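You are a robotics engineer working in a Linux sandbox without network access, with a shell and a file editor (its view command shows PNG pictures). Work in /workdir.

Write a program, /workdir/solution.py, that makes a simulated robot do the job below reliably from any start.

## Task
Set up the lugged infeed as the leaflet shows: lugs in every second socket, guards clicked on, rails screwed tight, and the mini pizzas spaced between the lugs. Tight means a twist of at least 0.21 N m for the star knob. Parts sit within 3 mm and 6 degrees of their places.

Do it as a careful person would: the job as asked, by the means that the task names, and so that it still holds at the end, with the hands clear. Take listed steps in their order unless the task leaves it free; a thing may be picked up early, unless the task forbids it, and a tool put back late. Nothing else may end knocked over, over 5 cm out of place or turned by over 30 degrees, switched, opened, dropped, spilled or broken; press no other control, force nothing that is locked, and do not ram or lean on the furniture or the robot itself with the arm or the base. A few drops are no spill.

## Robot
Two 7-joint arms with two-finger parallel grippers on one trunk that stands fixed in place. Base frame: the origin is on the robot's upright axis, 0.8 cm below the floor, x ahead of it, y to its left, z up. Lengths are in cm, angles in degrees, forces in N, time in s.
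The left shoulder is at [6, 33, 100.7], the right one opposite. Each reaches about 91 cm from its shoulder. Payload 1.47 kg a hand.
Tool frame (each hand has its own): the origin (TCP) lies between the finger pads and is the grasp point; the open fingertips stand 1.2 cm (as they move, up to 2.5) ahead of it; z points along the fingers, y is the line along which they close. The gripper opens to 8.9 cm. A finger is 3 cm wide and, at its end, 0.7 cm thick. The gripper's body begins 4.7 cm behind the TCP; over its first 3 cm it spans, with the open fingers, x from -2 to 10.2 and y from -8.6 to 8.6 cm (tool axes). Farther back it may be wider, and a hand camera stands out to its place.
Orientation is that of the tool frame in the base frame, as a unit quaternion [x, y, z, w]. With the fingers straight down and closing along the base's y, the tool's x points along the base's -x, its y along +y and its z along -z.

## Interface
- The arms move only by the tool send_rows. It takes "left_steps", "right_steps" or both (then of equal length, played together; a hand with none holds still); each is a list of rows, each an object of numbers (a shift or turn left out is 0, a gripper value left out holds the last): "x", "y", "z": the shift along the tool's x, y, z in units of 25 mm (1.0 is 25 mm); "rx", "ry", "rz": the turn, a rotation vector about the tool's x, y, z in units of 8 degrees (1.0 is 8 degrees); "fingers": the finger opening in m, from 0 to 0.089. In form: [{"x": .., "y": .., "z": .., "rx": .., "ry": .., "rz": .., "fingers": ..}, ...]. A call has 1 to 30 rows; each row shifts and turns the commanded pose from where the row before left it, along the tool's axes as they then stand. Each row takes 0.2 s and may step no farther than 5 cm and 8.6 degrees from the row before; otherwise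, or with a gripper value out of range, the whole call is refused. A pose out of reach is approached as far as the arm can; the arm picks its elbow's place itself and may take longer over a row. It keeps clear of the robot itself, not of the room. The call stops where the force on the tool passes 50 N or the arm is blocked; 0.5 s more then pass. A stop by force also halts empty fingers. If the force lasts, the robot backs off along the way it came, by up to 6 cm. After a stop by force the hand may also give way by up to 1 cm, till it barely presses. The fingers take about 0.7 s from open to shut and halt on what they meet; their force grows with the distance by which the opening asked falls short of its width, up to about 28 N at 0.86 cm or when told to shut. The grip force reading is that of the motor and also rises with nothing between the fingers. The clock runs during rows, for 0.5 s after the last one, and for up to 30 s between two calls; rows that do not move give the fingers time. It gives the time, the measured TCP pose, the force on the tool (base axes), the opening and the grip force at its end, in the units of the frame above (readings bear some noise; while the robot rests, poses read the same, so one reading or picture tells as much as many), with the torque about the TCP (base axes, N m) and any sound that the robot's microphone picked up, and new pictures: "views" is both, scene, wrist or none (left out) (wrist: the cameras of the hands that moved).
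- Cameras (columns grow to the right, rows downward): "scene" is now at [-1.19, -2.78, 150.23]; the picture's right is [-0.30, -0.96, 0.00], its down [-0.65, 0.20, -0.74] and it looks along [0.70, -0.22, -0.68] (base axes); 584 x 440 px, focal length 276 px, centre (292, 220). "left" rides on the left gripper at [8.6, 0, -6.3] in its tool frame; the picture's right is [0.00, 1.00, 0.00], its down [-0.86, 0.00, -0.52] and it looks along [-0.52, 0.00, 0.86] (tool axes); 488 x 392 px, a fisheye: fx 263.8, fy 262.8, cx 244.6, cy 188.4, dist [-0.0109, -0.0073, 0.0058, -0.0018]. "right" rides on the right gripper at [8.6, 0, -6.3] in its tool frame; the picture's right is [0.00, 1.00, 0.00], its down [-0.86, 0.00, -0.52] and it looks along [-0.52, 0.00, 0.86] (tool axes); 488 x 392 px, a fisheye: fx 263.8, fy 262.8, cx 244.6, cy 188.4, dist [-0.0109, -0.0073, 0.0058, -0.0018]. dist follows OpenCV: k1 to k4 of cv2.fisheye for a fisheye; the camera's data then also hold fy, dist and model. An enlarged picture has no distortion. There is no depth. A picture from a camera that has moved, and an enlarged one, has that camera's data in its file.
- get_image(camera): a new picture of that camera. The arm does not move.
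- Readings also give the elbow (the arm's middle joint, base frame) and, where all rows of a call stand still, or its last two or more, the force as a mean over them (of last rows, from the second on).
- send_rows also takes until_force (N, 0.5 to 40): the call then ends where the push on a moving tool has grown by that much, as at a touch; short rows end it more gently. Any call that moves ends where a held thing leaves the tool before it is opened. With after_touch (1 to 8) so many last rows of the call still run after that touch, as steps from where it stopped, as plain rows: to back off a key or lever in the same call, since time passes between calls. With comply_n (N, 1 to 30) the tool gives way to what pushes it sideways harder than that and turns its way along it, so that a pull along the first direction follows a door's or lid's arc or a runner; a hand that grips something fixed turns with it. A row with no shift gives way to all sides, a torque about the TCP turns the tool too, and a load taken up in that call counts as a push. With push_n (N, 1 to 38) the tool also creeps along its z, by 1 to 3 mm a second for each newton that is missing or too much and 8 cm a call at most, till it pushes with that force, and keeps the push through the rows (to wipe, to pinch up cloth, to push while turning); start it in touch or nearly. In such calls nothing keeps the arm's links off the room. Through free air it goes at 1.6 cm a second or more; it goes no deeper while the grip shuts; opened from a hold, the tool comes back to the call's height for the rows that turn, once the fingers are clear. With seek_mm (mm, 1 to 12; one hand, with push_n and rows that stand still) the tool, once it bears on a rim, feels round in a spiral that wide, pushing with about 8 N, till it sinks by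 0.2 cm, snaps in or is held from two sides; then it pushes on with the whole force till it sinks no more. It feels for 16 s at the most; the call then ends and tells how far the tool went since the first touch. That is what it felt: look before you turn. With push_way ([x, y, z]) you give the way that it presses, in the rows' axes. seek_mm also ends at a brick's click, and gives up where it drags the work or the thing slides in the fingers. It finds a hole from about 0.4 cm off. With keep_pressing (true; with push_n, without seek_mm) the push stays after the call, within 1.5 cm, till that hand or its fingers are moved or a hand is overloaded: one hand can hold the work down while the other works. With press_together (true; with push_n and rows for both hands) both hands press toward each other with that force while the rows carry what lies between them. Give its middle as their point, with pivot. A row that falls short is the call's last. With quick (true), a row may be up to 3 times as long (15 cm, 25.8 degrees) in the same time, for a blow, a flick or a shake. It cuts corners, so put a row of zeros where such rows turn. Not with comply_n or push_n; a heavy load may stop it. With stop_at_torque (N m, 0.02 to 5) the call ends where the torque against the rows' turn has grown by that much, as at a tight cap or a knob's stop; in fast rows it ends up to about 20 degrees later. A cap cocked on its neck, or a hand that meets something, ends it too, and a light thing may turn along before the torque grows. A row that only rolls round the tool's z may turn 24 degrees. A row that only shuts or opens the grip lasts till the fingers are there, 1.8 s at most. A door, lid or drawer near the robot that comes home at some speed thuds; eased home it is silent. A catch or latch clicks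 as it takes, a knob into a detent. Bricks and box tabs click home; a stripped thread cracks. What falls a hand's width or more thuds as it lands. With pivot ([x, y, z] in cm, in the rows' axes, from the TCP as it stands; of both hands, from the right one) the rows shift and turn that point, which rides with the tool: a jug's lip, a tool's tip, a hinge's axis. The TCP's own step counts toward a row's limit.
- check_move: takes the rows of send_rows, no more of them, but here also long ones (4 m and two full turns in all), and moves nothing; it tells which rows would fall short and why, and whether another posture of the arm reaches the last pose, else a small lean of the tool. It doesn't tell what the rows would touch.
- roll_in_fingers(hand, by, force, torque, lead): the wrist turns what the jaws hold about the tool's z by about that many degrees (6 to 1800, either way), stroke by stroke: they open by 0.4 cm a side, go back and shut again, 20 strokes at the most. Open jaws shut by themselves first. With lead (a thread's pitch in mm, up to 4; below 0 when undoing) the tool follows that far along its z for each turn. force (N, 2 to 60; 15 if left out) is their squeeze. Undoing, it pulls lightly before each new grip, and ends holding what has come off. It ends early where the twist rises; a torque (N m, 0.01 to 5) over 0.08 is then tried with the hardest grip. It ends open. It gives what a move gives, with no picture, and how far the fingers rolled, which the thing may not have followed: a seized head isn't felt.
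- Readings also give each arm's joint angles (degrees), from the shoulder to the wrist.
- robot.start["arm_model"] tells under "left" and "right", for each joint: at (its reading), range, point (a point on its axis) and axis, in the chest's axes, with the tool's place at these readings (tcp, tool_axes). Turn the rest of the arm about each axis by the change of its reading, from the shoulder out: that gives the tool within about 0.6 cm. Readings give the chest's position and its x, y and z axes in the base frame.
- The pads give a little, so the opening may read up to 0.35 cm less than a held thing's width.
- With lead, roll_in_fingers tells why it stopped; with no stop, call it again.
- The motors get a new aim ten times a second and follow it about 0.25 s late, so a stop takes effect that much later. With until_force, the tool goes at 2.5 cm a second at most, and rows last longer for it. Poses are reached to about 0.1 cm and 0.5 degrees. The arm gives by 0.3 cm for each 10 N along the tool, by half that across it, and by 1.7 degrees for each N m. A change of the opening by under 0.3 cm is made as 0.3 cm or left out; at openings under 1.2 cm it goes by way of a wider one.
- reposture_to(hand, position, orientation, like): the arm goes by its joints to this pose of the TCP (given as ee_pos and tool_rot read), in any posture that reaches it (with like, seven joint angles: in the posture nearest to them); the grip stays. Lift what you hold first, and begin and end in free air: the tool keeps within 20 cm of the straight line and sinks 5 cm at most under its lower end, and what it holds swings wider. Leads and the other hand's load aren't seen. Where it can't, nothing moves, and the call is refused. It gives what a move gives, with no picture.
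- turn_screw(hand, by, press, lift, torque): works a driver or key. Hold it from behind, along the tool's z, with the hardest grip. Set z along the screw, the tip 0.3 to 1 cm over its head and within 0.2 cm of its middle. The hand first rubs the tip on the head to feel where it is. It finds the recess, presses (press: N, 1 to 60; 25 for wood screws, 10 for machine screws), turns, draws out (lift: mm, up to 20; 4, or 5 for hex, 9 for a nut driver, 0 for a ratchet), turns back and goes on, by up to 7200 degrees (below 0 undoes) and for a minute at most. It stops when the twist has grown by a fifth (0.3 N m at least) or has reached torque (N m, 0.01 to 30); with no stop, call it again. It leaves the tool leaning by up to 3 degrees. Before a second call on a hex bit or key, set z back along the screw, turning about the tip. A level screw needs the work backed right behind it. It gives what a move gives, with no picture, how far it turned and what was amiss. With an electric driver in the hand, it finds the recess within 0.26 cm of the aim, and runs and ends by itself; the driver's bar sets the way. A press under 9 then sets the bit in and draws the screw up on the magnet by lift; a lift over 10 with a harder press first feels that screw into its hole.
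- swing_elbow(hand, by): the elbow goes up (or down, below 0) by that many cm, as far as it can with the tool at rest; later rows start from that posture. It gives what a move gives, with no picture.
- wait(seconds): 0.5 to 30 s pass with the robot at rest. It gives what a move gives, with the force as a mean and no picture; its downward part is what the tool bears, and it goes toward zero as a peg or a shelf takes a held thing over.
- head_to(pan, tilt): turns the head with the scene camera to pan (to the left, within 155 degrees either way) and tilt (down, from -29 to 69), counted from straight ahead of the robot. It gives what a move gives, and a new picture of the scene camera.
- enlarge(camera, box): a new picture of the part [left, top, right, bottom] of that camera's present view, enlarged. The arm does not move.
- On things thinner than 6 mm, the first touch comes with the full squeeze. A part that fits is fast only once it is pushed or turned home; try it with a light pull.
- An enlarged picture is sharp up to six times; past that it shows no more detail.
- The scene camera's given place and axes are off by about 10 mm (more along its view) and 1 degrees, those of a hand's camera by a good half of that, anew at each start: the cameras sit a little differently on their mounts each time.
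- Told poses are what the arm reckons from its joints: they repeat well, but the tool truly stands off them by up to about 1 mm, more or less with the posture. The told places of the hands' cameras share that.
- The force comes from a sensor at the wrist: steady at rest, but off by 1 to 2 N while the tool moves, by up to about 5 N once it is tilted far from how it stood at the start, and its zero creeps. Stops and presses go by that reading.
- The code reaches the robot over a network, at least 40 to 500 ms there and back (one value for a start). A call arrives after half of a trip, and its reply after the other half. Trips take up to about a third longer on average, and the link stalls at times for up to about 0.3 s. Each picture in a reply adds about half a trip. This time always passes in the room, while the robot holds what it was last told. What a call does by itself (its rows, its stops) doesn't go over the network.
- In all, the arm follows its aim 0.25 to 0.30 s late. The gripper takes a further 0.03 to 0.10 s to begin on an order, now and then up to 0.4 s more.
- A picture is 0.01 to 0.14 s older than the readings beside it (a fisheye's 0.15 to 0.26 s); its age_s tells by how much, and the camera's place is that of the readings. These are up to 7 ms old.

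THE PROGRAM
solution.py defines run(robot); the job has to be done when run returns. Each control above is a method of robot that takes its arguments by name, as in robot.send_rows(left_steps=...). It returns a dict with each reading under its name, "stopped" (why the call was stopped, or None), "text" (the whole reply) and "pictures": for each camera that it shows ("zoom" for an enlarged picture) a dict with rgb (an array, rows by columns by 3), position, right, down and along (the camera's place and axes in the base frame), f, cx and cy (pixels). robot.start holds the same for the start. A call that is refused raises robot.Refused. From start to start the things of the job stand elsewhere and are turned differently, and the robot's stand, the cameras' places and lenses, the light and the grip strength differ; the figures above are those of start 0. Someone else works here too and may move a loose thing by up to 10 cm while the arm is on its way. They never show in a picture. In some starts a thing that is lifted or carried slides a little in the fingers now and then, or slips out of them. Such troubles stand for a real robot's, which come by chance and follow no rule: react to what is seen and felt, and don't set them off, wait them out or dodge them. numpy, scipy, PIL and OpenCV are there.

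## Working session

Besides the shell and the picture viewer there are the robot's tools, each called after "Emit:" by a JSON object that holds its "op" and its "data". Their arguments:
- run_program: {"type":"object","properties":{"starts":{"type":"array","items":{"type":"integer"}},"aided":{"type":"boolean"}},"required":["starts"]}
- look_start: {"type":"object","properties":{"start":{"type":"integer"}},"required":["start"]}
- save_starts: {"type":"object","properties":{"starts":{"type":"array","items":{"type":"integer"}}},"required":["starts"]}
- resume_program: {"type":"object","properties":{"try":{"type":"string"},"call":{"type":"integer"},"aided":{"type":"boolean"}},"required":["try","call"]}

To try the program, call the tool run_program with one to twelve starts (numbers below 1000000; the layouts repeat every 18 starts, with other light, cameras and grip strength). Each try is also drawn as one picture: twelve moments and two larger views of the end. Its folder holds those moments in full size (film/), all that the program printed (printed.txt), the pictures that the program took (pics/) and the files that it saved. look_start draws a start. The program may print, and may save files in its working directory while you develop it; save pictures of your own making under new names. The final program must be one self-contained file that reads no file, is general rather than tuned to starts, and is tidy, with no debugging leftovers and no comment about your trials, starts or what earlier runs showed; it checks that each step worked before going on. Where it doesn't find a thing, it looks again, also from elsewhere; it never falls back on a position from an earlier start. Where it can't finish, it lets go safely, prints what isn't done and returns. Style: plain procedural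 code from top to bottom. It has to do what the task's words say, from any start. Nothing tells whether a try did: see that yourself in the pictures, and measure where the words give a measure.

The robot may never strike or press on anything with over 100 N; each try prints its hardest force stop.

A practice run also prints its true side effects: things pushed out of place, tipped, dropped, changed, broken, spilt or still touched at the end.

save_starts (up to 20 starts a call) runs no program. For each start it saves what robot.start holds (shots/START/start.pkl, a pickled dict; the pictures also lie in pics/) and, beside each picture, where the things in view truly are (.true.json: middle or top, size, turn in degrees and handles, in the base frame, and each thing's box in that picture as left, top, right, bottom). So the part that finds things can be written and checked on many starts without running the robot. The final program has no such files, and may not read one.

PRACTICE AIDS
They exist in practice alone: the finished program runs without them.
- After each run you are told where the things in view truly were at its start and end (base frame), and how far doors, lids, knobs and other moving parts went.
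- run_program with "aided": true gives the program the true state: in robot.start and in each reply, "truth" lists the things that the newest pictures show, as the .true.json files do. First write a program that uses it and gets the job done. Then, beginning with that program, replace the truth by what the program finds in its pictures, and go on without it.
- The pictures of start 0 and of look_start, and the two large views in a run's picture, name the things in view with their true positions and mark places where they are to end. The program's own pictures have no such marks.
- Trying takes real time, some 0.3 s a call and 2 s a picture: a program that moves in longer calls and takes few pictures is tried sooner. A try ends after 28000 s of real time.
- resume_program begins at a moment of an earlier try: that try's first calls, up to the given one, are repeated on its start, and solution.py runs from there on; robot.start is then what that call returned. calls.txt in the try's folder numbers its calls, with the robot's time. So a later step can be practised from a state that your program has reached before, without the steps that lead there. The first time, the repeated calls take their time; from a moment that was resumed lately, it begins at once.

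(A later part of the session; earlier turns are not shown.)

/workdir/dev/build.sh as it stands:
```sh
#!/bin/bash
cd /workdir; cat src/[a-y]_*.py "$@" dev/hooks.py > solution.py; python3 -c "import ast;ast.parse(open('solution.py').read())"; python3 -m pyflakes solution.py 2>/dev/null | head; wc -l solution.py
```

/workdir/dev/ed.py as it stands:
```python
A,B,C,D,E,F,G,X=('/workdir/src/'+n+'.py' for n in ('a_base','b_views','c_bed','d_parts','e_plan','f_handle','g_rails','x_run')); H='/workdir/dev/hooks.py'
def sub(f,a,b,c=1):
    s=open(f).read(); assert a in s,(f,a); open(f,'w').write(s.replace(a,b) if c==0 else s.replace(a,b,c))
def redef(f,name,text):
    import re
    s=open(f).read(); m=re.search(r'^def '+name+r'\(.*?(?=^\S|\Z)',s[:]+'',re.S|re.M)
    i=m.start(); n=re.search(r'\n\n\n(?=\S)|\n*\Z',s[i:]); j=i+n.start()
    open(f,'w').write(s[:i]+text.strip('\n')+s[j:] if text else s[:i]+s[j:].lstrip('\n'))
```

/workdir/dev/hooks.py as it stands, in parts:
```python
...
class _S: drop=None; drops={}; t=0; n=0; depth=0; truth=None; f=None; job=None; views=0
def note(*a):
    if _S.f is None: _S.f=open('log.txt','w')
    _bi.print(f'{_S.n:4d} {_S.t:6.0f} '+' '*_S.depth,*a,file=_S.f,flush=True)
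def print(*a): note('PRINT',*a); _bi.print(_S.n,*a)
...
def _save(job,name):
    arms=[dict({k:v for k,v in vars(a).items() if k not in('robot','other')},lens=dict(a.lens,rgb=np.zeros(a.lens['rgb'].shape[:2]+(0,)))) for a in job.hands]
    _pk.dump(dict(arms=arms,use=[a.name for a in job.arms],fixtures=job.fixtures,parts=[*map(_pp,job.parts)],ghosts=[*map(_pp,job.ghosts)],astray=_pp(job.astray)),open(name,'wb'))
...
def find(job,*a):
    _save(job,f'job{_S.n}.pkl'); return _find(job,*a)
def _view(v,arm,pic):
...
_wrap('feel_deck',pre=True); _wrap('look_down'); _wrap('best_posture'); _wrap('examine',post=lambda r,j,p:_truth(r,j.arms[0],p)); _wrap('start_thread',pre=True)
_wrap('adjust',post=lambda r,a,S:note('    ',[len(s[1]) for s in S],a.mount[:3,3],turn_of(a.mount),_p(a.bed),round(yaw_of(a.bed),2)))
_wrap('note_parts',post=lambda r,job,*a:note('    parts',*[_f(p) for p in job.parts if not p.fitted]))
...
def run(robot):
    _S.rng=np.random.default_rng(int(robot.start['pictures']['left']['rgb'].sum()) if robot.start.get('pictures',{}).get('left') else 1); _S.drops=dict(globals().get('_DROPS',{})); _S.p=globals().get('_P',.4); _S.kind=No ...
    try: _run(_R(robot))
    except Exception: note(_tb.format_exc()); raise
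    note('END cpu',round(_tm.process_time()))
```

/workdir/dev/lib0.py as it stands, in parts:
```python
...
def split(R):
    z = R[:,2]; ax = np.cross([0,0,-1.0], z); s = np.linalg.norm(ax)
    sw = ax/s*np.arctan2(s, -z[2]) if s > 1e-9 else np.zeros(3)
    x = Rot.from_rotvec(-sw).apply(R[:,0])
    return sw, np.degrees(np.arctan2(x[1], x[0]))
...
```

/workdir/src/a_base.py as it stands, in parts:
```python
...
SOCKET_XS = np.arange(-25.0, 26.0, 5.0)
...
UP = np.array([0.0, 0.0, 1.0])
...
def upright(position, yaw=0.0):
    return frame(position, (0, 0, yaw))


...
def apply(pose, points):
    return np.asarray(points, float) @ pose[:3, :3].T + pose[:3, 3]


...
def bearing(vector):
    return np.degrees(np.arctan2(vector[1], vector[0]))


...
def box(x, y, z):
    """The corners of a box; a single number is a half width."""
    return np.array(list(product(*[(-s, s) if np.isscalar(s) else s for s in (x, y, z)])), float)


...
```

Emit:
{"op": "run_program", "data": {"starts": [2,6,11,13,17,22,36,39,41,43,44,46], "aided": true}}

```text
start 2: the program crashed; ended at 78 s after 45 calls; force stops 0; side effects: none; picture: runs/027_start2/film.png
truly, at the start (base frame, cm): pusher lug middle [57.8, 41.1, 76.1], turned -87.0 degrees; pusher lug middle [58.0, 36.1, 76.1], turned -87.0 degrees; pusher lug middle [62.3, 41.3, 76.1], turned -87.0 degrees; pusher lug middle [62.5, 36.3, 76.1], turned -87.0 degrees; pusher lug middle [66.7, 41.6, 76.1], turned -87.0 degrees; pusher lug middle [67.0, 36.6, 76.1], turned -87.0 degrees; guide rail middle [81.5, 28.2, 73.9], turned -78.0 degrees; guide rail middle [88.1, -20.7, 73.9], turned -88.0 degrees; pepperoni mini pizza middle [61.6, -42.8, 74.8], turned -90.0 degrees; spinach mini pizza middle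 [77.6, -50.8, 74.8], turned -40.0 degrees; pepperoni mini pizza middle [61.6, -50.8, 74.8], turned 10.0 degrees; spinach mini pizza middle [69.6, -42.8, 74.8], turned 60.0 degrees; pepperoni mini pizza middle [77.6, -42.8, 74.8], turned 110.0 degrees; sprocket guard middle [55.0, 17.1, 74.2], turned -70.0 degrees; sprocket guard middle [57.5, -15.2, 74.2], turned -84.0 degrees; star knob middle [51.7, 26.8, 74.5], turned -160.0 degrees
truly, at the end (base frame, cm): pusher lug middle [57.8, 41.1, 76.1], turned -87.0 degrees; pusher lug middle [58.0, 36.1, 76.1], turned -87.0 degrees; pusher lug middle [62.3, 41.3, 76.1], turned -87.0 degrees; pusher lug middle [62.5, 36.3, 76.1], turned -87.0 degrees; pusher lug middle [66.7, 41.6, 76.1], turned -87.0 degrees; pusher lug middle [67.0, 36.6, 76.1], turned -87.0 degrees; guide rail middle [81.5, 28.2, 73.9], turned -78.0 degrees; guide rail middle [88.1, -20.7, 73.9], turned -88.0 degrees; pepperoni mini pizza middle [61.6, -42.8, 74.8], turned -90.0 degrees; spinach mini pizza middle [77.6, -50.8, 74.8], turned -40.0 degrees; pepperoni mini pizza middle [61.6, -50.8, 74.8], turned 10.0 degrees; spinach mini pizza middle [69.6, -42.8, 74.8], turned 60.0 degrees; pepperoni mini pizza middle [77.6, -42.8, 74.8], turned 110.0 degrees; sprocket guard middle [55.0, 17.1, 74.2], turned -70.0 degrees; sprocket guard middle [57.5, -15.2, 74.2], turned -84.0 degrees; star knob middle [51.7, 26.8, 74.5], turned -160.0 degrees
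Traceback (most recent call last):
  File "solution.py", line 1888, in run
    try: _run(_R(robot))
         ~~~~^^^^^^^^^^^
  File "solution.py", line 1759, in run
    get_ready(job)
    ~~~~~~~~~^^^^^
  File "solution.py", line 1690, in get_ready
    calibrate(arm)
    ~~~~~~~~~^^^^^
  File "solution.py", line 642, in calibrate
    adjust(arm, sightings, 0.02)
    ~~~~~~^^^^^^^^^^^^^^^^^^^^^^
  File "solution.py", line 1814, in w
    if post: post(r,*a)
             ~~~~^^^^^^
TypeError: <lambda>() takes 3 positional arguments but 4 were given

start 6: the program crashed; ended at 64 s after 43 calls; force stops 0; side effects: none; picture: runs/027_start6/film.png
truly, at the start (base frame, cm): pusher lug middle [57.1, 33.9, 76.3], turned -86.0 degrees; pusher lug middle [57.4, 28.9, 76.3], turned -86.0 degrees; pusher lug middle [61.5, 34.3, 76.3], turned -86.0 degrees; pusher lug middle [61.9, 29.3, 76.3], turned -86.0 degrees; pusher lug middle [66.0, 34.6, 76.3], turned -86.0 degrees; pusher lug middle [66.4, 29.6, 76.3], turned -86.0 degrees; guide rail middle [83.8, 17.3, 74.2], turned -86.0 degrees; guide rail middle [86.6, -29.4, 74.2], turned -95.0 degrees; pepperoni mini pizza middle [58.0, -52.3, 75.1], turned -81.0 degrees; spinach mini pizza middle [76.6, -58.1, 75.1], turned 173.0 degrees; pepperoni mini pizza middle [59.3, -60.2, 75.1], turned 19.0 degrees; spinach mini pizza middle [65.9, -51.0, 75.1], turned 69.0 degrees; pepperoni mini pizza middle [73.8, -49.6, 75.1], turned 119.0 degrees; sprocket guard middle [55.7, 9.6, 74.4], turned -84.0 degrees; sprocket guard middle [56.3, -18.6, 74.4], turned -94.0 degrees; star knob middle [52.6, -3.8, 74.8], turned -152.0 degrees
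truly, at the end (base frame, cm): pusher lug middle [57.1, 33.9, 76.3], turned -86.0 degrees; pusher lug middle [57.4, 28.9, 76.3], turned -86.0 degrees; pusher lug middle [61.5, 34.3, 76.3], turned -86.0 degrees; pusher lug middle [61.9, 29.3, 76.3], turned -86.0 degrees; pusher lug middle [66.0, 34.6, 76.3], turned -86.0 degrees; pusher lug middle [66.4, 29.6, 76.3], turned -86.0 degrees; guide rail middle [83.8, 17.3, 74.2], turned -86.0 degrees; guide rail middle [86.6, -29.4, 74.2], turned -95.0 degrees; pepperoni mini pizza middle [58.0, -52.3, 75.1], turned -81.0 degrees; spinach mini pizza middle [76.6, -58.1, 75.1], turned 173.0 degrees; pepperoni mini pizza middle [59.3, -60.2, 75.1], turned 19.0 degrees; spinach mini pizza middle [65.9, -51.0, 75.1], turned 69.0 degrees; pepperoni mini pizza middle [73.8, -49.6, 75.1], turned 119.0 degrees; sprocket guard middle [55.7, 9.6, 74.4], turned -84.0 degrees; sprocket guard middle [56.3, -18.6, 74.4], turned -94.0 degrees; star knob middle [52.6, -3.8, 74.8], turned -152.0 degrees
Traceback (most recent call last):
  File "solution.py", line 1888, in run
    try: _run(_R(robot))
         ~~~~^^^^^^^^^^^
  File "solution.py", line 1759, in run
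    get_ready(job)
    ~~~~~~~~~^^^^^
  File "solution.py", line 1690, in get_ready
    calibrate(arm)
    ~~~~~~~~~^^^^^
  File "solution.py", line 642, in calibrate
    adjust(arm, sightings, 0.02)
    ~~~~~~^^^^^^^^^^^^^^^^^^^^^^
  File "solution.py", line 1814, in w
    if post: post(r,*a)
             ~~~~^^^^^^
TypeError: <lambda>() takes 3 positional arguments but 4 were given

start 11: the program crashed; ended at 63 s after 44 calls; force stops 0; side effects: none; picture: runs/027_start11/film.png
truly, at the start (base frame, cm): pusher lug middle [61.3, 27.1, 76.1], turned -94.0 degrees; pusher lug middle [60.9, 22.1, 76.1], turned -94.0 degrees; pusher lug middle [65.8, 26.8, 76.1], turned -94.0 degrees; pusher lug middle [65.4, 21.8, 76.1], turned -94.0 degrees; pusher lug middle [70.3, 26.4, 76.1], turned -94.0 degrees; pusher lug middle [69.9, 21.4, 76.1], turned -94.0 degrees; guide rail middle [86.1, 6.6, 73.9], turned -97.0 degrees; guide rail middle [81.2, -38.9, 73.9], turned -89.0 degrees; pepperoni mini pizza middle [51.4, -55.0, 74.8], turned -89.0 degrees; spinach mini pizza middle [67.6, -62.6, 74.8], turned -39.0 degrees; pepperoni mini pizza middle [51.6, -63.0, 74.8], turned 11.0 degrees; spinach mini pizza middle [59.4, -54.8, 74.8], turned 61.0 degrees; pepperoni mini pizza middle [67.4, -54.6, 74.8], turned 111.0 degrees; sprocket guard middle [54.0, 3.1, 74.2], turned -89.0 degrees; sprocket guard middle [52.9, -26.7, 74.2], turned 40.0 degrees; star knob middle [54.3, 21.7, 74.5], turned 55.0 degrees
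truly, at the end (base frame, cm): pusher lug middle [61.3, 27.1, 76.1], turned -94.0 degrees; pusher lug middle [60.9, 22.1, 76.1], turned -94.0 degrees; pusher lug middle [65.8, 26.8, 76.1], turned -94.0 degrees; pusher lug middle [65.4, 21.8, 76.1], turned -94.0 degrees; pusher lug middle [70.3, 26.4, 76.1], turned -94.0 degrees; pusher lug middle [69.9, 21.4, 76.1], turned -94.0 degrees; guide rail middle [86.1, 6.6, 73.9], turned -97.0 degrees; guide rail middle [81.2, -38.9, 73.9], turned -89.0 degrees; pepperoni mini pizza middle [51.4, -55.0, 74.8], turned -89.0 degrees; spinach mini pizza middle [67.6, -62.6, 74.8], turned -39.0 degrees; pepperoni mini pizza middle [51.6, -63.0, 74.8], turned 11.0 degrees; spinach mini pizza middle [59.4, -54.8, 74.8], turned 61.0 degrees; pepperoni mini pizza middle [67.4, -54.6, 74.8], turned 111.0 degrees; sprocket guard middle [54.0, 3.1, 74.2], turned -89.0 degrees; sprocket guard middle [52.9, -26.7, 74.2], turned 40.0 degrees; star knob middle [54.3, 21.7, 74.5], turned 55.0 degrees
Traceback (most recent call last):
  File "solution.py", line 1888, in run
    try: _run(_R(robot))
         ~~~~^^^^^^^^^^^
  File "solution.py", line 1759, in run
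    get_ready(job)
    ~~~~~~~~~^^^^^
  File "solution.py", line 1690, in get_ready
    calibrate(arm)
    ~~~~~~~~~^^^^^
  File "solution.py", line 642, in calibrate
    adjust(arm, sightings, 0.02)
    ~~~~~~^^^^^^^^^^^^^^^^^^^^^^
  File "solution.py", line 1814, in w
    if post: post(r,*a)
             ~~~~^^^^^^
TypeError: <lambda>() takes 3 positional arguments but 4 were given

start 13: the program crashed; ended at 79 s after 49 calls; force stops 0; side effects: none; picture: runs/027_start13/film.png
truly, at the start (base frame, cm): pusher lug middle [66.1, 36.9, 76.3], turned -95.0 degrees; pusher lug middle [65.7, 31.9, 76.3], turned -95.0 degrees; pusher lug middle [70.6, 36.5, 76.3], turned -95.0 degrees; pusher lug middle [70.2, 31.6, 76.3], turned -95.0 degrees; pusher lug middle [75.1, 36.2, 76.3], turned -95.0 degrees; pusher lug middle [74.7, 31.2, 76.3], turned -95.0 degrees; guide rail middle [89.1, 19.7, 74.2], turned 89.0 degrees; guide rail middle [85.8, -34.7, 74.2], turned -91.0 degrees; pepperoni mini pizza middle [55.5, -49.1, 75.1], turned -84.0 degrees; spinach mini pizza middle [72.3, -55.3, 75.1], turned -34.0 degrees; pepperoni mini pizza middle [56.4, -57.0, 75.1], turned 16.0 degrees; spinach mini pizza middle [63.5, -48.2, 75.1], turned 66.0 degrees; pepperoni mini pizza middle [71.4, -47.3, 75.1], turned 116.0 degrees; sprocket guard middle [61.1, 9.1, 74.4], turned -100.0 degrees; sprocket guard middle [56.2, -19.1, 74.4], turned 86.0 degrees; star knob middle [58.8, 24.7, 74.8], turned -161.0 degrees
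truly, at the end (base frame, cm): pusher lug middle [66.1, 36.9, 76.3], turned -95.0 degrees; pusher lug middle [65.7, 31.9, 76.3], turned -95.0 degrees; pusher lug middle [70.6, 36.5, 76.3], turned -95.0 degrees; pusher lug middle [70.2, 31.6, 76.3], turned -95.0 degrees; pusher lug middle [75.1, 36.2, 76.3], turned -95.0 degrees; pusher lug middle [74.7, 31.2, 76.3], turned -95.0 degrees; guide rail middle [89.1, 19.7, 74.2], turned 89.0 degrees; guide rail middle [85.8, -34.7, 74.2], turned -91.0 degrees; pepperoni mini pizza middle [55.5, -49.1, 75.1], turned -84.0 degrees; spinach mini pizza middle [72.3, -55.3, 75.1], turned -34.0 degrees; pepperoni mini pizza middle [56.4, -57.0, 75.1], turned 16.0 degrees; spinach mini pizza middle [63.5, -48.2, 75.1], turned 66.0 degrees; pepperoni mini pizza middle [71.4, -47.3, 75.1], turned 116.0 degrees; sprocket guard middle [61.1, 9.1, 74.4], turned -100.0 degrees; sprocket guard middle [56.2, -19.1, 74.4], turned 86.0 degrees; star knob middle [58.8, 24.7, 74.8], turned -161.0 degrees
Traceback (most recent call last):
  File "solution.py", line 1888, in run
    try: _run(_R(robot))
         ~~~~^^^^^^^^^^^
  File "solution.py", line 1759, in run
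    get_ready(job)
    ~~~~~~~~~^^^^^
  File "solution.py", line 1690, in get_ready
    calibrate(arm)
    ~~~~~~~~~^^^^^
  File "solution.py", line 642, in calibrate
    adjust(arm, sightings, 0.02)
    ~~~~~~^^^^^^^^^^^^^^^^^^^^^^
  File "solution.py", line 1814, in w
    if post: post(r,*a)
             ~~~~^^^^^^
TypeError: <lambda>() takes 3 positional arguments but 4 were given

start 17: the program crashed; ended at 69 s after 43 calls; force stops 0; side effects: none; picture: runs/027_start17/film.png
truly, at the start (base frame, cm): pusher lug middle [72.7, -4.7, 76.3], turned -132.0 degrees; pusher lug middle [69.3, -8.4, 76.3], turned -132.0 degrees; pusher lug middle [76.0, -7.7, 76.3], turned -132.0 degrees; pusher lug middle [72.6, -11.4, 76.3], turned -132.0 degrees; pusher lug middle [79.3, -10.7, 76.3], turned -132.0 degrees; pusher lug middle [76.0, -14.4, 76.3], turned -132.0 degrees; guide rail middle [78.4, -32.6, 74.2], turned -128.0 degrees; guide rail middle [50.8, -69.8, 74.2], turned -130.0 degrees; pepperoni mini pizza middle [13.6, -63.5, 75.1], turned -169.0 degrees; spinach mini pizza middle [21.2, -82.6, 75.1], turned -85.0 degrees; pepperoni mini pizza middle [9.8, -71.4, 75.1], turned -35.0 degrees; spinach mini pizza middle [21.2, -71.3, 75.1], turned 15.0 degrees; pepperoni mini pizza middle [26.9, -76.9, 75.1], turned 65.0 degrees; sprocket guard middle [48.3, -23.1, 74.4], turned -167.0 degrees; sprocket guard middle [24.2, -47.2, 74.4], turned -132.0 degrees; star knob middle [32.7, -43.7, 74.8], turned -134.0 degrees
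truly, at the end (base frame, cm): pusher lug middle [72.7, -4.7, 76.3], turned -132.0 degrees; pusher lug middle [69.3, -8.4, 76.3], turned -132.0 degrees; pusher lug middle [76.0, -7.7, 76.3], turned -132.0 degrees; pusher lug middle [72.6, -11.4, 76.3], turned -132.0 degrees; pusher lug middle [79.3, -10.7, 76.3], turned -132.0 degrees; pusher lug middle [76.0, -14.4, 76.3], turned -132.0 degrees; guide rail middle [78.4, -32.6, 74.2], turned -128.0 degrees; guide rail middle [50.8, -69.8, 74.2], turned -130.0 degrees; pepperoni mini pizza middle [13.6, -63.5, 75.1], turned -169.0 degrees; spinach mini pizza middle [21.2, -82.6, 75.1], turned -85.0 degrees; pepperoni mini pizza middle [9.8, -71.4, 75.1], turned -35.0 degrees; spinach mini pizza middle [21.2, -71.3, 75.1], turned 15.0 degrees; pepperoni mini pizza middle [26.9, -76.9, 75.1], turned 65.0 degrees; sprocket guard middle [48.3, -23.1, 74.4], turned -167.0 degrees; sprocket guard middle [24.2, -47.2, 74.4], turned -132.0 degrees; star knob middle [32.7, -43.7, 74.8], turned -134.0 degrees
Traceback (most recent call last):
  File "solution.py", line 1888, in run
    try: _run(_R(robot))
         ~~~~^^^^^^^^^^^
  File "solution.py", line 1759, in run
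    get_ready(job)
    ~~~~~~~~~^^^^^
  File "solution.py", line 1690, in get_ready
    calibrate(arm)
    ~~~~~~~~~^^^^^
  File "solution.py", line 642, in calibrate
    adjust(arm, sightings, 0.02)
    ~~~~~~^^^^^^^^^^^^^^^^^^^^^^
  File "solution.py", line 1814, in w
    if post: post(r,*a)
             ~~~~^^^^^^
TypeError: <lambda>() takes 3 positional arguments but 4 were given

start 22: the program crashed; ended at 78 s after 45 calls; force stops 0; side effects: none; picture: runs/027_start22/film.png
truly, at the start (base frame, cm): pusher lug middle [59.4, 37.9, 76.1], turned -90.0 degrees; pusher lug middle [59.4, 32.9, 76.1], turned -90.0 degrees; pusher lug middle [63.9, 37.9, 76.1], turned -90.0 degrees; pusher lug middle [63.9, 32.9, 76.1], turned -90.0 degrees; pusher lug middle [68.4, 37.9, 76.1], turned -90.0 degrees; pusher lug middle [68.4, 32.9, 76.1], turned -90.0 degrees; guide rail middle [87.4, 21.5, 74.0], turned -90.0 degrees; guide rail middle [85.6, -30.0, 74.0], turned -86.0 degrees; pepperoni mini pizza middle [54.4, -39.5, 74.9], turned 128.0 degrees; spinach mini pizza middle [70.6, -52.2, 74.9], turned -53.0 degrees; pepperoni mini pizza middle [55.0, -48.6, 74.9], turned -3.0 degrees; spinach mini pizza middle [63.3, -42.1, 74.9], turned 173.0 degrees; pepperoni mini pizza middle [72.4, -44.4, 74.9], turned 97.0 degrees; sprocket guard middle [55.3, 13.5, 74.2], turned -76.0 degrees; sprocket guard middle [52.4, -26.0, 74.2], turned -98.0 degrees; star knob middle [53.7, 6.7, 74.6], turned 35.0 degrees
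truly, at the end (base frame, cm): pusher lug middle [59.4, 37.9, 76.1], turned -90.0 degrees; pusher lug middle [59.4, 32.9, 76.1], turned -90.0 degrees; pusher lug middle [63.9, 37.9, 76.1], turned -90.0 degrees; pusher lug middle [63.9, 32.9, 76.1], turned -90.0 degrees; pusher lug middle [68.4, 37.9, 76.1], turned -90.0 degrees; pusher lug middle [68.4, 32.9, 76.1], turned -90.0 degrees; guide rail middle [87.4, 21.5, 74.0], turned -90.0 degrees; guide rail middle [85.6, -30.0, 74.0], turned -86.0 degrees; pepperoni mini pizza middle [54.4, -39.5, 74.9], turned 128.0 degrees; spinach mini pizza middle [70.6, -52.2, 74.9], turned -53.0 degrees; pepperoni mini pizza middle [55.0, -48.6, 74.9], turned -3.0 degrees; spinach mini pizza middle [63.3, -42.1, 74.9], turned 173.0 degrees; pepperoni mini pizza middle [72.4, -44.4, 74.9], turned 97.0 degrees; sprocket guard middle [55.3, 13.5, 74.2], turned -76.0 degrees; sprocket guard middle [52.4, -26.0, 74.2], turned -98.0 degrees; star knob middle [53.7, 6.7, 74.6], turned 35.0 degrees
Traceback (most recent call last):
  File "solution.py", line 1888, in run
    try: _run(_R(robot))
         ~~~~^^^^^^^^^^^
  File "solution.py", line 1759, in run
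    get_ready(job)
    ~~~~~~~~~^^^^^
  File "solution.py", line 1690, in get_ready
    calibrate(arm)
    ~~~~~~~~~^^^^^
  File "solution.py", line 642, in calibrate
    adjust(arm, sightings, 0.02)
    ~~~~~~^^^^^^^^^^^^^^^^^^^^^^
  File "solution.py", line 1814, in w
    if post: post(r,*a)
             ~~~~^^^^^^
TypeError: <lambda>() takes 3 positional arguments but 4 were given

start 36: the program crashed; ended at 68 s after 43 calls; force stops 0; side effects: none; picture: runs/027_start36/film.png
truly, at the start (base frame, cm): pusher lug middle [61.8, 25.0, 76.7], turned -96.0 degrees; pusher lug middle [61.2, 20.0, 76.7], turned -96.0 degrees; pusher lug middle [66.2, 24.5, 76.7], turned -96.0 degrees; pusher lug middle [65.7, 19.5, 76.7], turned -96.0 degrees; pusher lug middle [70.7, 24.0, 76.7], turned -96.0 degrees; pusher lug middle [70.2, 19.0, 76.7], turned -96.0 degrees; guide rail middle [84.9, 6.4, 74.6], turned -88.0 degrees; guide rail middle [80.2, -40.2, 74.6], turned -96.0 degrees; pepperoni mini pizza middle [52.5, -55.2, 75.5], turned -105.0 degrees; spinach mini pizza middle [65.8, -67.2, 75.5], turned -55.0 degrees; pepperoni mini pizza middle [50.3, -62.9, 75.5], turned -5.0 degrees; spinach mini pizza middle [60.2, -57.3, 75.5], turned 45.0 degrees; pepperoni mini pizza middle [67.9, -59.4, 75.5], turned 95.0 degrees; sprocket guard middle [53.6, 5.3, 74.8], turned -97.0 degrees; sprocket guard middle [50.5, -31.0, 74.8], turned -33.0 degrees; star knob middle [54.0, -18.4, 75.2], turned -90.0 degrees
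truly, at the end (base frame, cm): pusher lug middle [61.8, 25.0, 76.7], turned -96.0 degrees; pusher lug middle [61.2, 20.0, 76.7], turned -96.0 degrees; pusher lug middle [66.2, 24.5, 76.7], turned -96.0 degrees; pusher lug middle [65.7, 19.5, 76.7], turned -96.0 degrees; pusher lug middle [70.7, 24.0, 76.7], turned -96.0 degrees; pusher lug middle [70.2, 19.0, 76.7], turned -96.0 degrees; guide rail middle [84.9, 6.4, 74.6], turned -88.0 degrees; guide rail middle [80.2, -40.2, 74.6], turned -96.0 degrees; pepperoni mini pizza middle [52.5, -55.2, 75.5], turned -105.0 degrees; spinach mini pizza middle [65.8, -67.2, 75.5], turned -55.0 degrees; pepperoni mini pizza middle [50.3, -62.9, 75.5], turned -5.0 degrees; spinach mini pizza middle [60.2, -57.3, 75.5], turned 45.0 degrees; pepperoni mini pizza middle [67.9, -59.4, 75.5], turned 95.0 degrees; sprocket guard middle [53.6, 5.3, 74.8], turned -97.0 degrees; sprocket guard middle [50.5, -31.0, 74.8], turned -33.0 degrees; star knob middle [54.0, -18.4, 75.2], turned -90.0 degrees
Traceback (most recent call last):
  File "solution.py", line 1888, in run
    try: _run(_R(robot))
         ~~~~^^^^^^^^^^^
  File "solution.py", line 1759, in run
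    get_ready(job)
    ~~~~~~~~~^^^^^
  File "solution.py", line 1690, in get_ready
    calibrate(arm)
    ~~~~~~~~~^^^^^
  File "solution.py", line 642, in calibrate
    adjust(arm, sightings, 0.02)
    ~~~~~~^^^^^^^^^^^^^^^^^^^^^^
  File "solution.py", line 1814, in w
    if post: post(r,*a)
             ~~~~^^^^^^
TypeError: <lambda>() takes 3 positional arguments but 4 were given

start 39: the program crashed; ended at 73 s after 44 calls; force stops 0; side effects: none; picture: runs/027_start39/film.png
truly, at the start (base frame, cm): pusher lug middle [63.4, 30.7, 76.4], turned -96.0 degrees; pusher lug middle [62.8, 25.7, 76.4], turned -96.0 degrees; pusher lug middle [67.9, 30.2, 76.4], turned -96.0 degrees; pusher lug middle [67.3, 25.2, 76.4], turned -96.0 degrees; pusher lug middle [72.3, 29.7, 76.4], turned -96.0 degrees; pusher lug middle [71.8, 24.7, 76.4], turned -96.0 degrees; guide rail middle [86.8, 9.8, 74.3], turned -91.0 degrees; guide rail middle [79.7, -41.2, 74.3], turned -103.0 degrees; pepperoni mini pizza middle [50.5, -50.2, 75.2], turned -35.0 degrees; spinach mini pizza middle [66.4, -61.6, 75.2], turned -46.0 degrees; pepperoni mini pizza middle [50.5, -60.0, 75.2], turned 4.0 degrees; spinach mini pizza middle [59.2, -52.8, 75.2], turned 54.0 degrees; pepperoni mini pizza middle [67.2, -53.6, 75.2], turned 104.0 degrees; sprocket guard middle [54.3, 8.6, 74.5], turned -117.0 degrees; sprocket guard middle [52.1, -23.0, 74.5], turned -16.0 degrees; star knob middle [56.9, 20.2, 74.9], turned 141.0 degrees
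truly, at the end (base frame, cm): pusher lug middle [63.4, 30.7, 76.4], turned -96.0 degrees; pusher lug middle [62.8, 25.7, 76.4], turned -96.0 degrees; pusher lug middle [67.9, 30.2, 76.4], turned -96.0 degrees; pusher lug middle [67.3, 25.2, 76.4], turned -96.0 degrees; pusher lug middle [72.3, 29.7, 76.4], turned -96.0 degrees; pusher lug middle [71.8, 24.7, 76.4], turned -96.0 degrees; guide rail middle [86.8, 9.8, 74.3], turned -91.0 degrees; guide rail middle [79.7, -41.2, 74.3], turned -103.0 degrees; pepperoni mini pizza middle [50.5, -50.2, 75.2], turned -35.0 degrees; spinach mini pizza middle [66.4, -61.6, 75.2], turned -46.0 degrees; pepperoni mini pizza middle [50.5, -60.0, 75.2], turned 4.0 degrees; spinach mini pizza middle [59.2, -52.8, 75.2], turned 54.0 degrees; pepperoni mini pizza middle [67.2, -53.6, 75.2], turned 104.0 degrees; sprocket guard middle [54.3, 8.6, 74.5], turned -117.0 degrees; sprocket guard middle [52.1, -23.0, 74.5], turned -16.0 degrees; star knob middle [56.9, 20.2, 74.9], turned 141.0 degrees
Traceback (most recent call last):
  File "solution.py", line 1888, in run
    try: _run(_R(robot))
         ~~~~^^^^^^^^^^^
  File "solution.py", line 1759, in run
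    get_ready(job)
    ~~~~~~~~~^^^^^
  File "solution.py", line 1690, in get_ready
    calibrate(arm)
    ~~~~~~~~~^^^^^
  File "solution.py", line 642, in calibrate
    adjust(arm, sightings, 0.02)
    ~~~~~~^^^^^^^^^^^^^^^^^^^^^^
  File "solution.py", line 1814, in w
    if post: post(r,*a)
             ~~~~^^^^^^
TypeError: <lambda>() takes 3 positional arguments but 4 were given

start 41: the program crashed; ended at 70 s after 45 calls; force stops 0; side effects: none; picture: runs/027_start41/film.png
truly, at the start (base frame, cm): pusher lug middle [56.7, 48.0, 76.7], turned -88.0 degrees; pusher lug middle [56.9, 43.0, 76.7], turned -88.0 degrees; pusher lug middle [61.2, 48.2, 76.7], turned -88.0 degrees; pusher lug middle [61.4, 43.2, 76.7], turned -88.0 degrees; pusher lug middle [65.7, 48.3, 76.7], turned -88.0 degrees; pusher lug middle [65.9, 43.3, 76.7], turned -88.0 degrees; guide rail middle [80.8, 32.9, 74.5], turned -81.0 degrees; guide rail middle [82.1, -19.4, 74.5], turned -88.0 degrees; pepperoni mini pizza middle [56.8, -33.4, 75.4], turned -102.0 degrees; spinach mini pizza middle [70.8, -44.4, 75.4], turned -52.0 degrees; pepperoni mini pizza middle [55.2, -41.2, 75.4], turned -2.0 degrees; spinach mini pizza middle [64.6, -35.0, 75.4], turned 48.0 degrees; pepperoni mini pizza middle [72.5, -36.6, 75.4], turned 98.0 degrees; sprocket guard middle [52.1, 21.5, 74.8], turned -59.0 degrees; sprocket guard middle [52.7, -11.3, 74.8], turned -45.0 degrees; star knob middle [55.0, 2.3, 75.1], turned -67.0 degrees
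truly, at the end (base frame, cm): pusher lug middle [56.7, 48.0, 76.7], turned -88.0 degrees; pusher lug middle [56.9, 43.0, 76.7], turned -88.0 degrees; pusher lug middle [61.2, 48.2, 76.7], turned -88.0 degrees; pusher lug middle [61.4, 43.2, 76.7], turned -88.0 degrees; pusher lug middle [65.7, 48.3, 76.7], turned -88.0 degrees; pusher lug middle [65.9, 43.3, 76.7], turned -88.0 degrees; guide rail middle [80.8, 32.9, 74.5], turned -81.0 degrees; guide rail middle [82.1, -19.4, 74.5], turned -88.0 degrees; pepperoni mini pizza middle [56.8, -33.4, 75.4], turned -102.0 degrees; spinach mini pizza middle [70.8, -44.4, 75.4], turned -52.0 degrees; pepperoni mini pizza middle [55.2, -41.2, 75.4], turned -2.0 degrees; spinach mini pizza middle [64.6, -35.0, 75.4], turned 48.0 degrees; pepperoni mini pizza middle [72.5, -36.6, 75.4], turned 98.0 degrees; sprocket guard middle [52.1, 21.5, 74.8], turned -59.0 degrees; sprocket guard middle [52.7, -11.3, 74.8], turned -45.0 degrees; star knob middle [55.0, 2.3, 75.1], turned -67.0 degrees
Traceback (most recent call last):
  File "solution.py", line 1888, in run
    try: _run(_R(robot))
         ~~~~^^^^^^^^^^^
  File "solution.py", line 1759, in run
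    get_ready(job)
    ~~~~~~~~~^^^^^
  File "solution.py", line 1690, in get_ready
    calibrate(arm)
    ~~~~~~~~~^^^^^
  File "solution.py", line 642, in calibrate
    adjust(arm, sightings, 0.02)
    ~~~~~~^^^^^^^^^^^^^^^^^^^^^^
  File "solution.py", line 1814, in w
    if post: post(r,*a)
             ~~~~^^^^^^
TypeError: <lambda>() takes 3 positional arguments but 4 were given

start 43: the program crashed; ended at 75 s after 46 calls; force stops 0; side effects: none; picture: runs/027_start43/film.png
truly, at the start (base frame, cm): pusher lug middle [59.2, 31.6, 76.3], turned -93.0 degrees; pusher lug middle [58.9, 26.6, 76.3], turned -93.0 degrees; pusher lug middle [63.7, 31.4, 76.3], turned -93.0 degrees; pusher lug middle [63.4, 26.4, 76.3], turned -93.0 degrees; pusher lug middle [68.2, 31.2, 76.3], turned -93.0 degrees; pusher lug middle [67.9, 26.2, 76.3], turned -93.0 degrees; guide rail middle [83.8, 17.0, 74.1], turned -100.0 degrees; guide rail middle [79.6, -34.5, 74.1], turned -87.0 degrees; pepperoni mini pizza middle [51.6, -50.8, 75.0], turned -86.0 degrees; spinach mini pizza middle [68.1, -57.7, 75.0], turned -36.0 degrees; pepperoni mini pizza middle [52.1, -58.8, 75.0], turned 14.0 degrees; spinach mini pizza middle [59.6, -50.3, 75.0], turned 64.0 degrees; pepperoni mini pizza middle [67.6, -49.7, 75.0], turned 114.0 degrees; sprocket guard middle [51.3, 8.2, 74.4], turned -98.0 degrees; sprocket guard middle [51.8, -26.7, 74.4], turned -102.0 degrees; star knob middle [54.7, 1.1, 74.7], turned 167.0 degrees
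truly, at the end (base frame, cm): pusher lug middle [59.2, 31.6, 76.3], turned -93.0 degrees; pusher lug middle [58.9, 26.6, 76.3], turned -93.0 degrees; pusher lug middle [63.7, 31.4, 76.3], turned -93.0 degrees; pusher lug middle [63.4, 26.4, 76.3], turned -93.0 degrees; pusher lug middle [68.2, 31.2, 76.3], turned -93.0 degrees; pusher lug middle [67.9, 26.2, 76.3], turned -93.0 degrees; guide rail middle [83.8, 17.0, 74.1], turned -100.0 degrees; guide rail middle [79.6, -34.5, 74.1], turned -87.0 degrees; pepperoni mini pizza middle [51.6, -50.8, 75.0], turned -86.0 degrees; spinach mini pizza middle [68.1, -57.7, 75.0], turned -36.0 degrees; pepperoni mini pizza middle [52.1, -58.8, 75.0], turned 14.0 degrees; spinach mini pizza middle [59.6, -50.3, 75.0], turned 64.0 degrees; pepperoni mini pizza middle [67.6, -49.7, 75.0], turned 114.0 degrees; sprocket guard middle [51.3, 8.2, 74.4], turned -98.0 degrees; sprocket guard middle [51.8, -26.7, 74.4], turned -102.0 degrees; star knob middle [54.7, 1.1, 74.7], turned 167.0 degrees
Traceback (most recent call last):
  File "solution.py", line 1888, in run
    try: _run(_R(robot))
         ~~~~^^^^^^^^^^^
  File "solution.py", line 1759, in run
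    get_ready(job)
    ~~~~~~~~~^^^^^
  File "solution.py", line 1690, in get_ready
    calibrate(arm)
    ~~~~~~~~~^^^^^
  File "solution.py", line 642, in calibrate
    adjust(arm, sightings, 0.02)
    ~~~~~~^^^^^^^^^^^^^^^^^^^^^^
  File "solution.py", line 1814, in w
    if post: post(r,*a)
             ~~~~^^^^^^
TypeError: <lambda>() takes 3 positional arguments but 4 were given

start 44: the program crashed; ended at 66 s after 46 calls; force stops 0; side effects: none; picture: runs/027_start44/film.png
truly, at the start (base frame, cm): pusher lug middle [58.6, 39.3, 77.6], turned -91.0 degrees; pusher lug middle [58.6, 34.3, 77.6], turned -91.0 degrees; pusher lug middle [63.1, 39.2, 77.6], turned -91.0 degrees; pusher lug middle [63.1, 34.2, 77.6], turned -91.0 degrees; pusher lug middle [67.6, 39.2, 77.6], turned -91.0 degrees; pusher lug middle [67.6, 34.2, 77.6], turned -91.0 degrees; guide rail middle [82.4, 26.2, 75.5], turned -89.0 degrees; guide rail middle [85.7, -20.4, 75.5], turned -93.0 degrees; pepperoni mini pizza middle [51.8, -43.9, 76.4], turned 160.0 degrees; spinach mini pizza middle [68.9, -52.4, 76.4], turned -151.0 degrees; pepperoni mini pizza middle [53.6, -52.4, 76.4], turned 13.0 degrees; spinach mini pizza middle [61.3, -44.1, 76.4], turned 63.0 degrees; pepperoni mini pizza middle [69.3, -43.7, 76.4], turned 113.0 degrees; sprocket guard middle [54.9, 15.8, 75.7], turned 72.0 degrees; sprocket guard middle [53.3, -20.7, 75.7], turned -85.0 degrees; star knob middle [55.2, -11.7, 76.1], turned 173.0 degrees
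truly, at the end (base frame, cm): pusher lug middle [58.6, 39.3, 77.6], turned -91.0 degrees; pusher lug middle [58.6, 34.3, 77.6], turned -91.0 degrees; pusher lug middle [63.1, 39.2, 77.6], turned -91.0 degrees; pusher lug middle [63.1, 34.2, 77.6], turned -91.0 degrees; pusher lug middle [67.6, 39.2, 77.6], turned -91.0 degrees; pusher lug middle [67.6, 34.2, 77.6], turned -91.0 degrees; guide rail middle [82.4, 26.2, 75.5], turned -89.0 degrees; guide rail middle [85.7, -20.4, 75.5], turned -93.0 degrees; pepperoni mini pizza middle [51.8, -43.9, 76.4], turned 160.0 degrees; spinach mini pizza middle [68.9, -52.4, 76.4], turned -151.0 degrees; pepperoni mini pizza middle [53.6, -52.4, 76.4], turned 13.0 degrees; spinach mini pizza middle [61.3, -44.1, 76.4], turned 63.0 degrees; pepperoni mini pizza middle [69.3, -43.7, 76.4], turned 113.0 degrees; sprocket guard middle [54.9, 15.8, 75.7], turned 72.0 degrees; sprocket guard middle [53.3, -20.7, 75.7], turned -85.0 degrees; star knob middle [55.2, -11.7, 76.1], turned 173.0 degrees
Traceback (most recent call last):
  File "solution.py", line 1888, in run
    try: _run(_R(robot))
         ~~~~^^^^^^^^^^^
  File "solution.py", line 1759, in run
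    get_ready(job)
    ~~~~~~~~~^^^^^
  File "solution.py", line 1690, in get_ready
    calibrate(arm)
    ~~~~~~~~~^^^^^
  File "solution.py", line 642, in calibrate
    adjust(arm, sightings, 0.02)
    ~~~~~~^^^^^^^^^^^^^^^^^^^^^^
  File "solution.py", line 1814, in w
    if post: post(r,*a)
             ~~~~^^^^^^
TypeError: <lambda>() takes 3 positional arguments but 4 were given

start 46: the program crashed; ended at 68 s after 44 calls; force stops 0; side effects: none; picture: runs/027_start46/film.png
truly, at the start (base frame, cm): pusher lug middle [60.9, 43.8, 76.6], turned -92.0 degrees; pusher lug middle [60.7, 38.8, 76.6], turned -92.0 degrees; pusher lug middle [65.4, 43.6, 76.6], turned -92.0 degrees; pusher lug middle [65.2, 38.6, 76.6], turned -92.0 degrees; pusher lug middle [69.9, 43.5, 76.6], turned -92.0 degrees; pusher lug middle [69.7, 38.5, 76.6], turned -92.0 degrees; guide rail middle [87.1, 26.4, 74.5], turned -93.0 degrees; guide rail middle [85.7, -26.0, 74.5], turned -96.0 degrees; pepperoni mini pizza middle [54.6, -37.2, 75.4], turned -101.0 degrees; spinach mini pizza middle [73.2, -46.9, 75.4], turned -40.0 degrees; pepperoni mini pizza middle [55.3, -47.4, 75.4], turned 166.0 degrees; spinach mini pizza middle [65.2, -38.9, 75.4], turned 60.0 degrees; pepperoni mini pizza middle [73.2, -38.9, 75.4], turned 110.0 degrees; sprocket guard middle [54.1, 19.4, 74.7], turned -111.0 degrees; sprocket guard middle [51.9, -15.5, 74.7], turned -86.0 degrees; star knob middle [56.3, -8.7, 75.1], turned -67.0 degrees
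truly, at the end (base frame, cm): pusher lug middle [60.9, 43.8, 76.6], turned -92.0 degrees; pusher lug middle [60.7, 38.8, 76.6], turned -92.0 degrees; pusher lug middle [65.4, 43.6, 76.6], turned -92.0 degrees; pusher lug middle [65.2, 38.6, 76.6], turned -92.0 degrees; pusher lug middle [69.9, 43.5, 76.6], turned -92.0 degrees; pusher lug middle [69.7, 38.5, 76.6], turned -92.0 degrees; guide rail middle [87.1, 26.4, 74.5], turned -93.0 degrees; guide rail middle [85.7, -26.0, 74.5], turned -96.0 degrees; pepperoni mini pizza middle [54.6, -37.2, 75.4], turned -101.0 degrees; spinach mini pizza middle [73.2, -46.9, 75.4], turned -40.0 degrees; pepperoni mini pizza middle [55.3, -47.4, 75.4], turned 166.0 degrees; spinach mini pizza middle [65.2, -38.9, 75.4], turned 60.0 degrees; pepperoni mini pizza middle [73.2, -38.9, 75.4], turned 110.0 degrees; sprocket guard middle [54.1, 19.4, 74.7], turned -111.0 degrees; sprocket guard middle [51.9, -15.5, 74.7], turned -86.0 degrees; star knob middle [56.3, -8.7, 75.1], turned -67.0 degrees
Traceback (most recent call last):
  File "solution.py", line 1888, in run
    try: _run(_R(robot))
         ~~~~^^^^^^^^^^^
  File "solution.py", line 1759, in run
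    get_ready(job)
    ~~~~~~~~~^^^^^
  File "solution.py", line 1690, in get_ready
    calibrate(arm)
    ~~~~~~~~~^^^^^
  File "solution.py", line 642, in calibrate
    adjust(arm, sightings, 0.02)
    ~~~~~~^^^^^^^^^^^^^^^^^^^^^^
  File "solution.py", line 1814, in w
    if post: post(r,*a)
             ~~~~^^^^^^
TypeError: <lambda>() takes 3 positional arguments but 4 were given
```

```bash
cd /workdir && sed -i 's/lambda r,a,S:note/lambda r,a,S,*_:note/' dev/hooks.py && python3 - <<'P'
import re,numpy as np
T={2:(76.1,73.9,74.8,74.2,74.5),6:(76.3,74.2,75.1,74.4,74.8),11:(76.1,73.9,74.8,74.2,74.5),13:(76.3,74.2,75.1,74.4,74.8),17:(76.3,74.2,75.1,74.4,74.8),22:(76.1,74,74.9,74.2,74.6),36:(76.7,74.6,75.5,74.8,75.2),39:(76.4,74.3,75.2,74.5,74.9),41:(76.7,74.5,75.4,74.8,75.1),43:(76.3,74.1,75,74.4,74.7),44:(77.6,75.5,76.4,75.7,76.1),46:(76.6,74.5,75.4,74.7,75.1)}
for s,t in T.items():
    z=np.mean(np.add(t,(1.81,3.95,3.05,3.7,3.35))); L=open(f'runs/027_start{s}/log.txt').read().splitlines()
    i=[k for k,l in enumerate(L) if '> feel_deck' in l][0]; cam=float(re.search(r',([\d.]+) y',L[i-1])[1]); l=[l for l in L[i:] if 'lower' in l][0]; d=float(l.split('->')[1].split()[0])
    print(s,f'true {z:.2f} cam {cam-z:+.2f} touch {cam+d-z:+.2f}',re.search(r'at\(.*?\) F\[.*?\]',l)[0])
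P
```

```text
2 true 77.87 cam -0.08 touch +0.02 at(6.99,-5.26,2.90 y110.4 t180.0) F[ 0.09 -0.21  0.5 ]
6 true 78.13 cam -0.01 touch +0.08 at(7.02,-5.33,2.89 y103.4 t180.0) F[-0.09  0.11  0.4 ]
11 true 77.87 cam -0.17 touch -0.01 at(6.98,-5.30,2.96 y105.6 t180.0) F[-0.35 -0.63  0.1 ]
13 true 78.13 cam -0.18 touch -0.05 at(6.95,-5.26,2.93 y114.1 t179.8) F[-0.01  0.1   0.9 ]
17 true 78.13 cam +0.03 touch +0.04 at(6.97,-5.25,2.81 y116.7 t180.0) F[ 0.35 -0.09  0.2 ]
22 true 77.93 cam -0.04 touch +0.06 at(6.99,-5.32,2.90 y111.2 t180.0) F[-0.1 -0.   0.5]
36 true 78.53 cam -0.05 touch +0.05 at(7.04,-5.35,2.90 y105.7 t179.9) F[-0.2  -0.02  0.7 ]
39 true 78.23 cam -0.17 touch +0.07 at(6.97,-5.31,3.04 y111.4 t179.8) F[-0.09 -0.11  0.2 ]
41 true 78.47 cam -0.25 touch -0.03 at(6.97,-5.29,3.02 y118.5 t179.8) F[ 0.39 -0.41  0.7 ]
43 true 78.07 cam -0.18 touch +0.06 at(6.98,-5.33,3.04 y108.8 t179.7) F[ 0.22 -0.39  0.4 ]
44 true 79.43 cam -0.12 touch -0.00 at(7.01,-5.27,2.92 y113.3 t179.9) F[ 0.2 -0.3  1.1]
46 true 78.43 cam -0.22 touch +0.07 at(6.97,-5.30,3.09 y118.3 t179.9) F[-0.19 -0.21  0.5 ]
```

```bash
cd /workdir && cat > /tmp/e.py <<'P'
exec(open('/workdir/dev/ed.py').read())
sub(H,"    note('END cpu',round(_tm.process_time()))","""    note('END cpu',round(_tm.process_time()))
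    if 'truth' in robot.start and _S.job:
        T=robot.get_image(camera='scene')['truth']; b=_S.job.arms[0].bed
        P={round(l[0]/5)*5:t['centre'] for t in T for l in [apply(inv(b),t['centre'])] if 'lug' in t['name'] and abs(l[1])<.5 and abs(l[2]-.9)<.4 and abs(l[0])<26}
        if len(P)>2:
            u=np.array(list(P)); A=np.linalg.lstsq(np.c_[np.ones(len(u)),u],np.array(list(P.values())),rcond=None)[0]; b=upright(A[0]-.89*UP,bearing(A[1]))
        G={'lug':[(x,0,.89) for x in SOCKET_XS[::2]],'guard':[(x,0,1.3) for x in (-28.9,28.9)],'rail':[(0,y,1.05) for y in (-5.6,5.6)],'knob':box(15,6.55,(2.07,)),'pizza':[(x,0,1.15) for x in SOCKET_XS[1::2]]}
        note('END verdict',*[f"{k}x{len(E)} {max(E)[0]:.2f}/{max(e[1] for e in E)}" for k,g in G.items() for E in [[(norm(np.subtract(g,apply(inv(b),t['centre'])),axis=1).min(),t['tilt']) for t in T if k in t['name'] and 'board' not in t['name'] and 'tray' not in t['name']]] if E])""")
sub(H,"    _save(job,f'job{_S.n}.pkl')","    _S.job=job; _save(job,f'job{_S.n}.pkl')")
P
python3 /tmp/e.py; dev/build.sh
```

```text
1890 solution.py
```

Emit:
{"op": "run_program", "data": {"starts": [47], "aided": true}}

```text
start 47: the program crashed; ended at 665 s after 377 calls; force stops 0; side effects: none; picture: runs/028_start47/film.png
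truly, at the start (base frame, cm): pusher lug middle [61.3, 27.1, 76.8], turned -94.0 degrees; pusher lug middle [60.9, 22.1, 76.8], turned -94.0 degrees; pusher lug middle [65.8, 26.8, 76.8], turned -94.0 degrees; pusher lug middle [65.4, 21.8, 76.8], turned -94.0 degrees; pusher lug middle [70.3, 26.4, 76.8], turned -94.0 degrees; pusher lug middle [69.9, 21.4, 76.8], turned -94.0 degrees; guide rail middle [86.1, 6.6, 74.6], turned -97.0 degrees; guide rail middle [81.2, -38.9, 74.6], turned -89.0 degrees; pepperoni mini pizza middle [51.4, -55.0, 75.5], turned -89.0 degrees; spinach mini pizza middle [67.6, -62.6, 75.5], turned -39.0 degrees; pepperoni mini pizza middle [51.6, -63.0, 75.5], turned 11.0 degrees; spinach mini pizza middle [59.4, -54.8, 75.5], turned 61.0 degrees; pepperoni mini pizza middle [67.4, -54.6, 75.5], turned 111.0 degrees; sprocket guard middle [54.0, 3.1, 74.9], turned -89.0 degrees; sprocket guard middle [52.9, -26.7, 74.9], turned 40.0 degrees; star knob middle [54.3, 21.7, 75.2], turned 55.0 degrees
truly, at the end (base frame, cm): pusher lug middle [68.5, 9.5, 79.5], turned -95.0 degrees; pusher lug middle [66.2, -20.4, 79.5], turned -94.0 degrees; pusher lug middle [67.7, -0.5, 79.5], turned -95.0 degrees; pusher lug middle [65.4, -30.4, 79.5], turned -94.0 degrees; pusher lug middle [67.0, -10.4, 79.5], turned -94.0 degrees; pusher lug middle [64.6, -40.4, 79.5], turned -95.0 degrees; guide rail middle [86.1, 6.6, 74.6], turned -97.0 degrees; guide rail middle [72.1, -19.2, 79.6], turned 86.0 degrees; pepperoni mini pizza middle [51.4, -55.0, 75.5], turned -89.0 degrees; spinach mini pizza middle [67.6, -62.6, 75.5], turned -39.0 degrees; pepperoni mini pizza middle [51.6, -63.0, 75.5], turned 11.0 degrees; spinach mini pizza middle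 [59.4, -54.8, 75.5], turned 61.0 degrees; pepperoni mini pizza middle [67.4, -54.6, 75.5], turned 111.0 degrees; sprocket guard middle [68.8, 13.4, 79.9], turned -94.0 degrees; sprocket guard middle [64.3, -44.2, 79.9], turned -94.0 degrees; star knob middle [54.3, 21.7, 75.2], turned 55.0 degrees
362 Trying again, since the part is not in the fingers.
Traceback (most recent call last):
  File "solution.py", line 1881, in run
    try: _run(_R(robot))
         ~~~~^^^^^^^^^^^
  File "solution.py", line 1761, in run
    steps[name](job)
    ~~~~~~~~~~~^^^^^
  File "solution.py", line 1717, in fit_rails
    fit_rail(job, upright((0, RAIL_Y, DECK_Z), 180), near_side)
    ~~~~~~~~^^^^^^^^^^^^^^^^^^^^^^^^^^^^^^^^^^^^^^^^^^^^^^^^^^^
  File "solution.py", line 1804, in w
    try: r=fn(*a,**k)
           ~~^^^^^^^^
  File "solution.py", line 1660, in fit_rail
    rail = find(job, RAIL, upright((25 * side, 17, 0)))
  File "solution.py", line 1877, in find
    def find(job,kind,*a): _S.kind=kind.name; return _find2(job,kind,*a)
                                                     ~~~~~~^^^^^^^^^^^^^
  File "solution.py", line 1842, in find
    _S.job=job; _save(job,f'job{_S.n}.pkl'); return _find(job,*a)
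                                                    ~~~~~^^^^^^^^
  File "solution.py", line 1010, in find
    parts = sort_out(job, kind, least)
  File "solution.py", line 998, in sort_out
    examine(job, max(parts, key=lambda part: (part.doubtful, part.quality)), least)
    ~~~~~~~^^^^^^^^^^^^^^^^^^^^^^^^^^^^^^^^^^^^^^^^^^^^^^^^^^^^^^^^^^^^^^^^^^^^^^^^
  File "solution.py", line 1807, in w
    if post: post(r,*a)
             ~~~~^^^^^^
TypeError: <lambda>() takes 3 positional arguments but 4 were given
```

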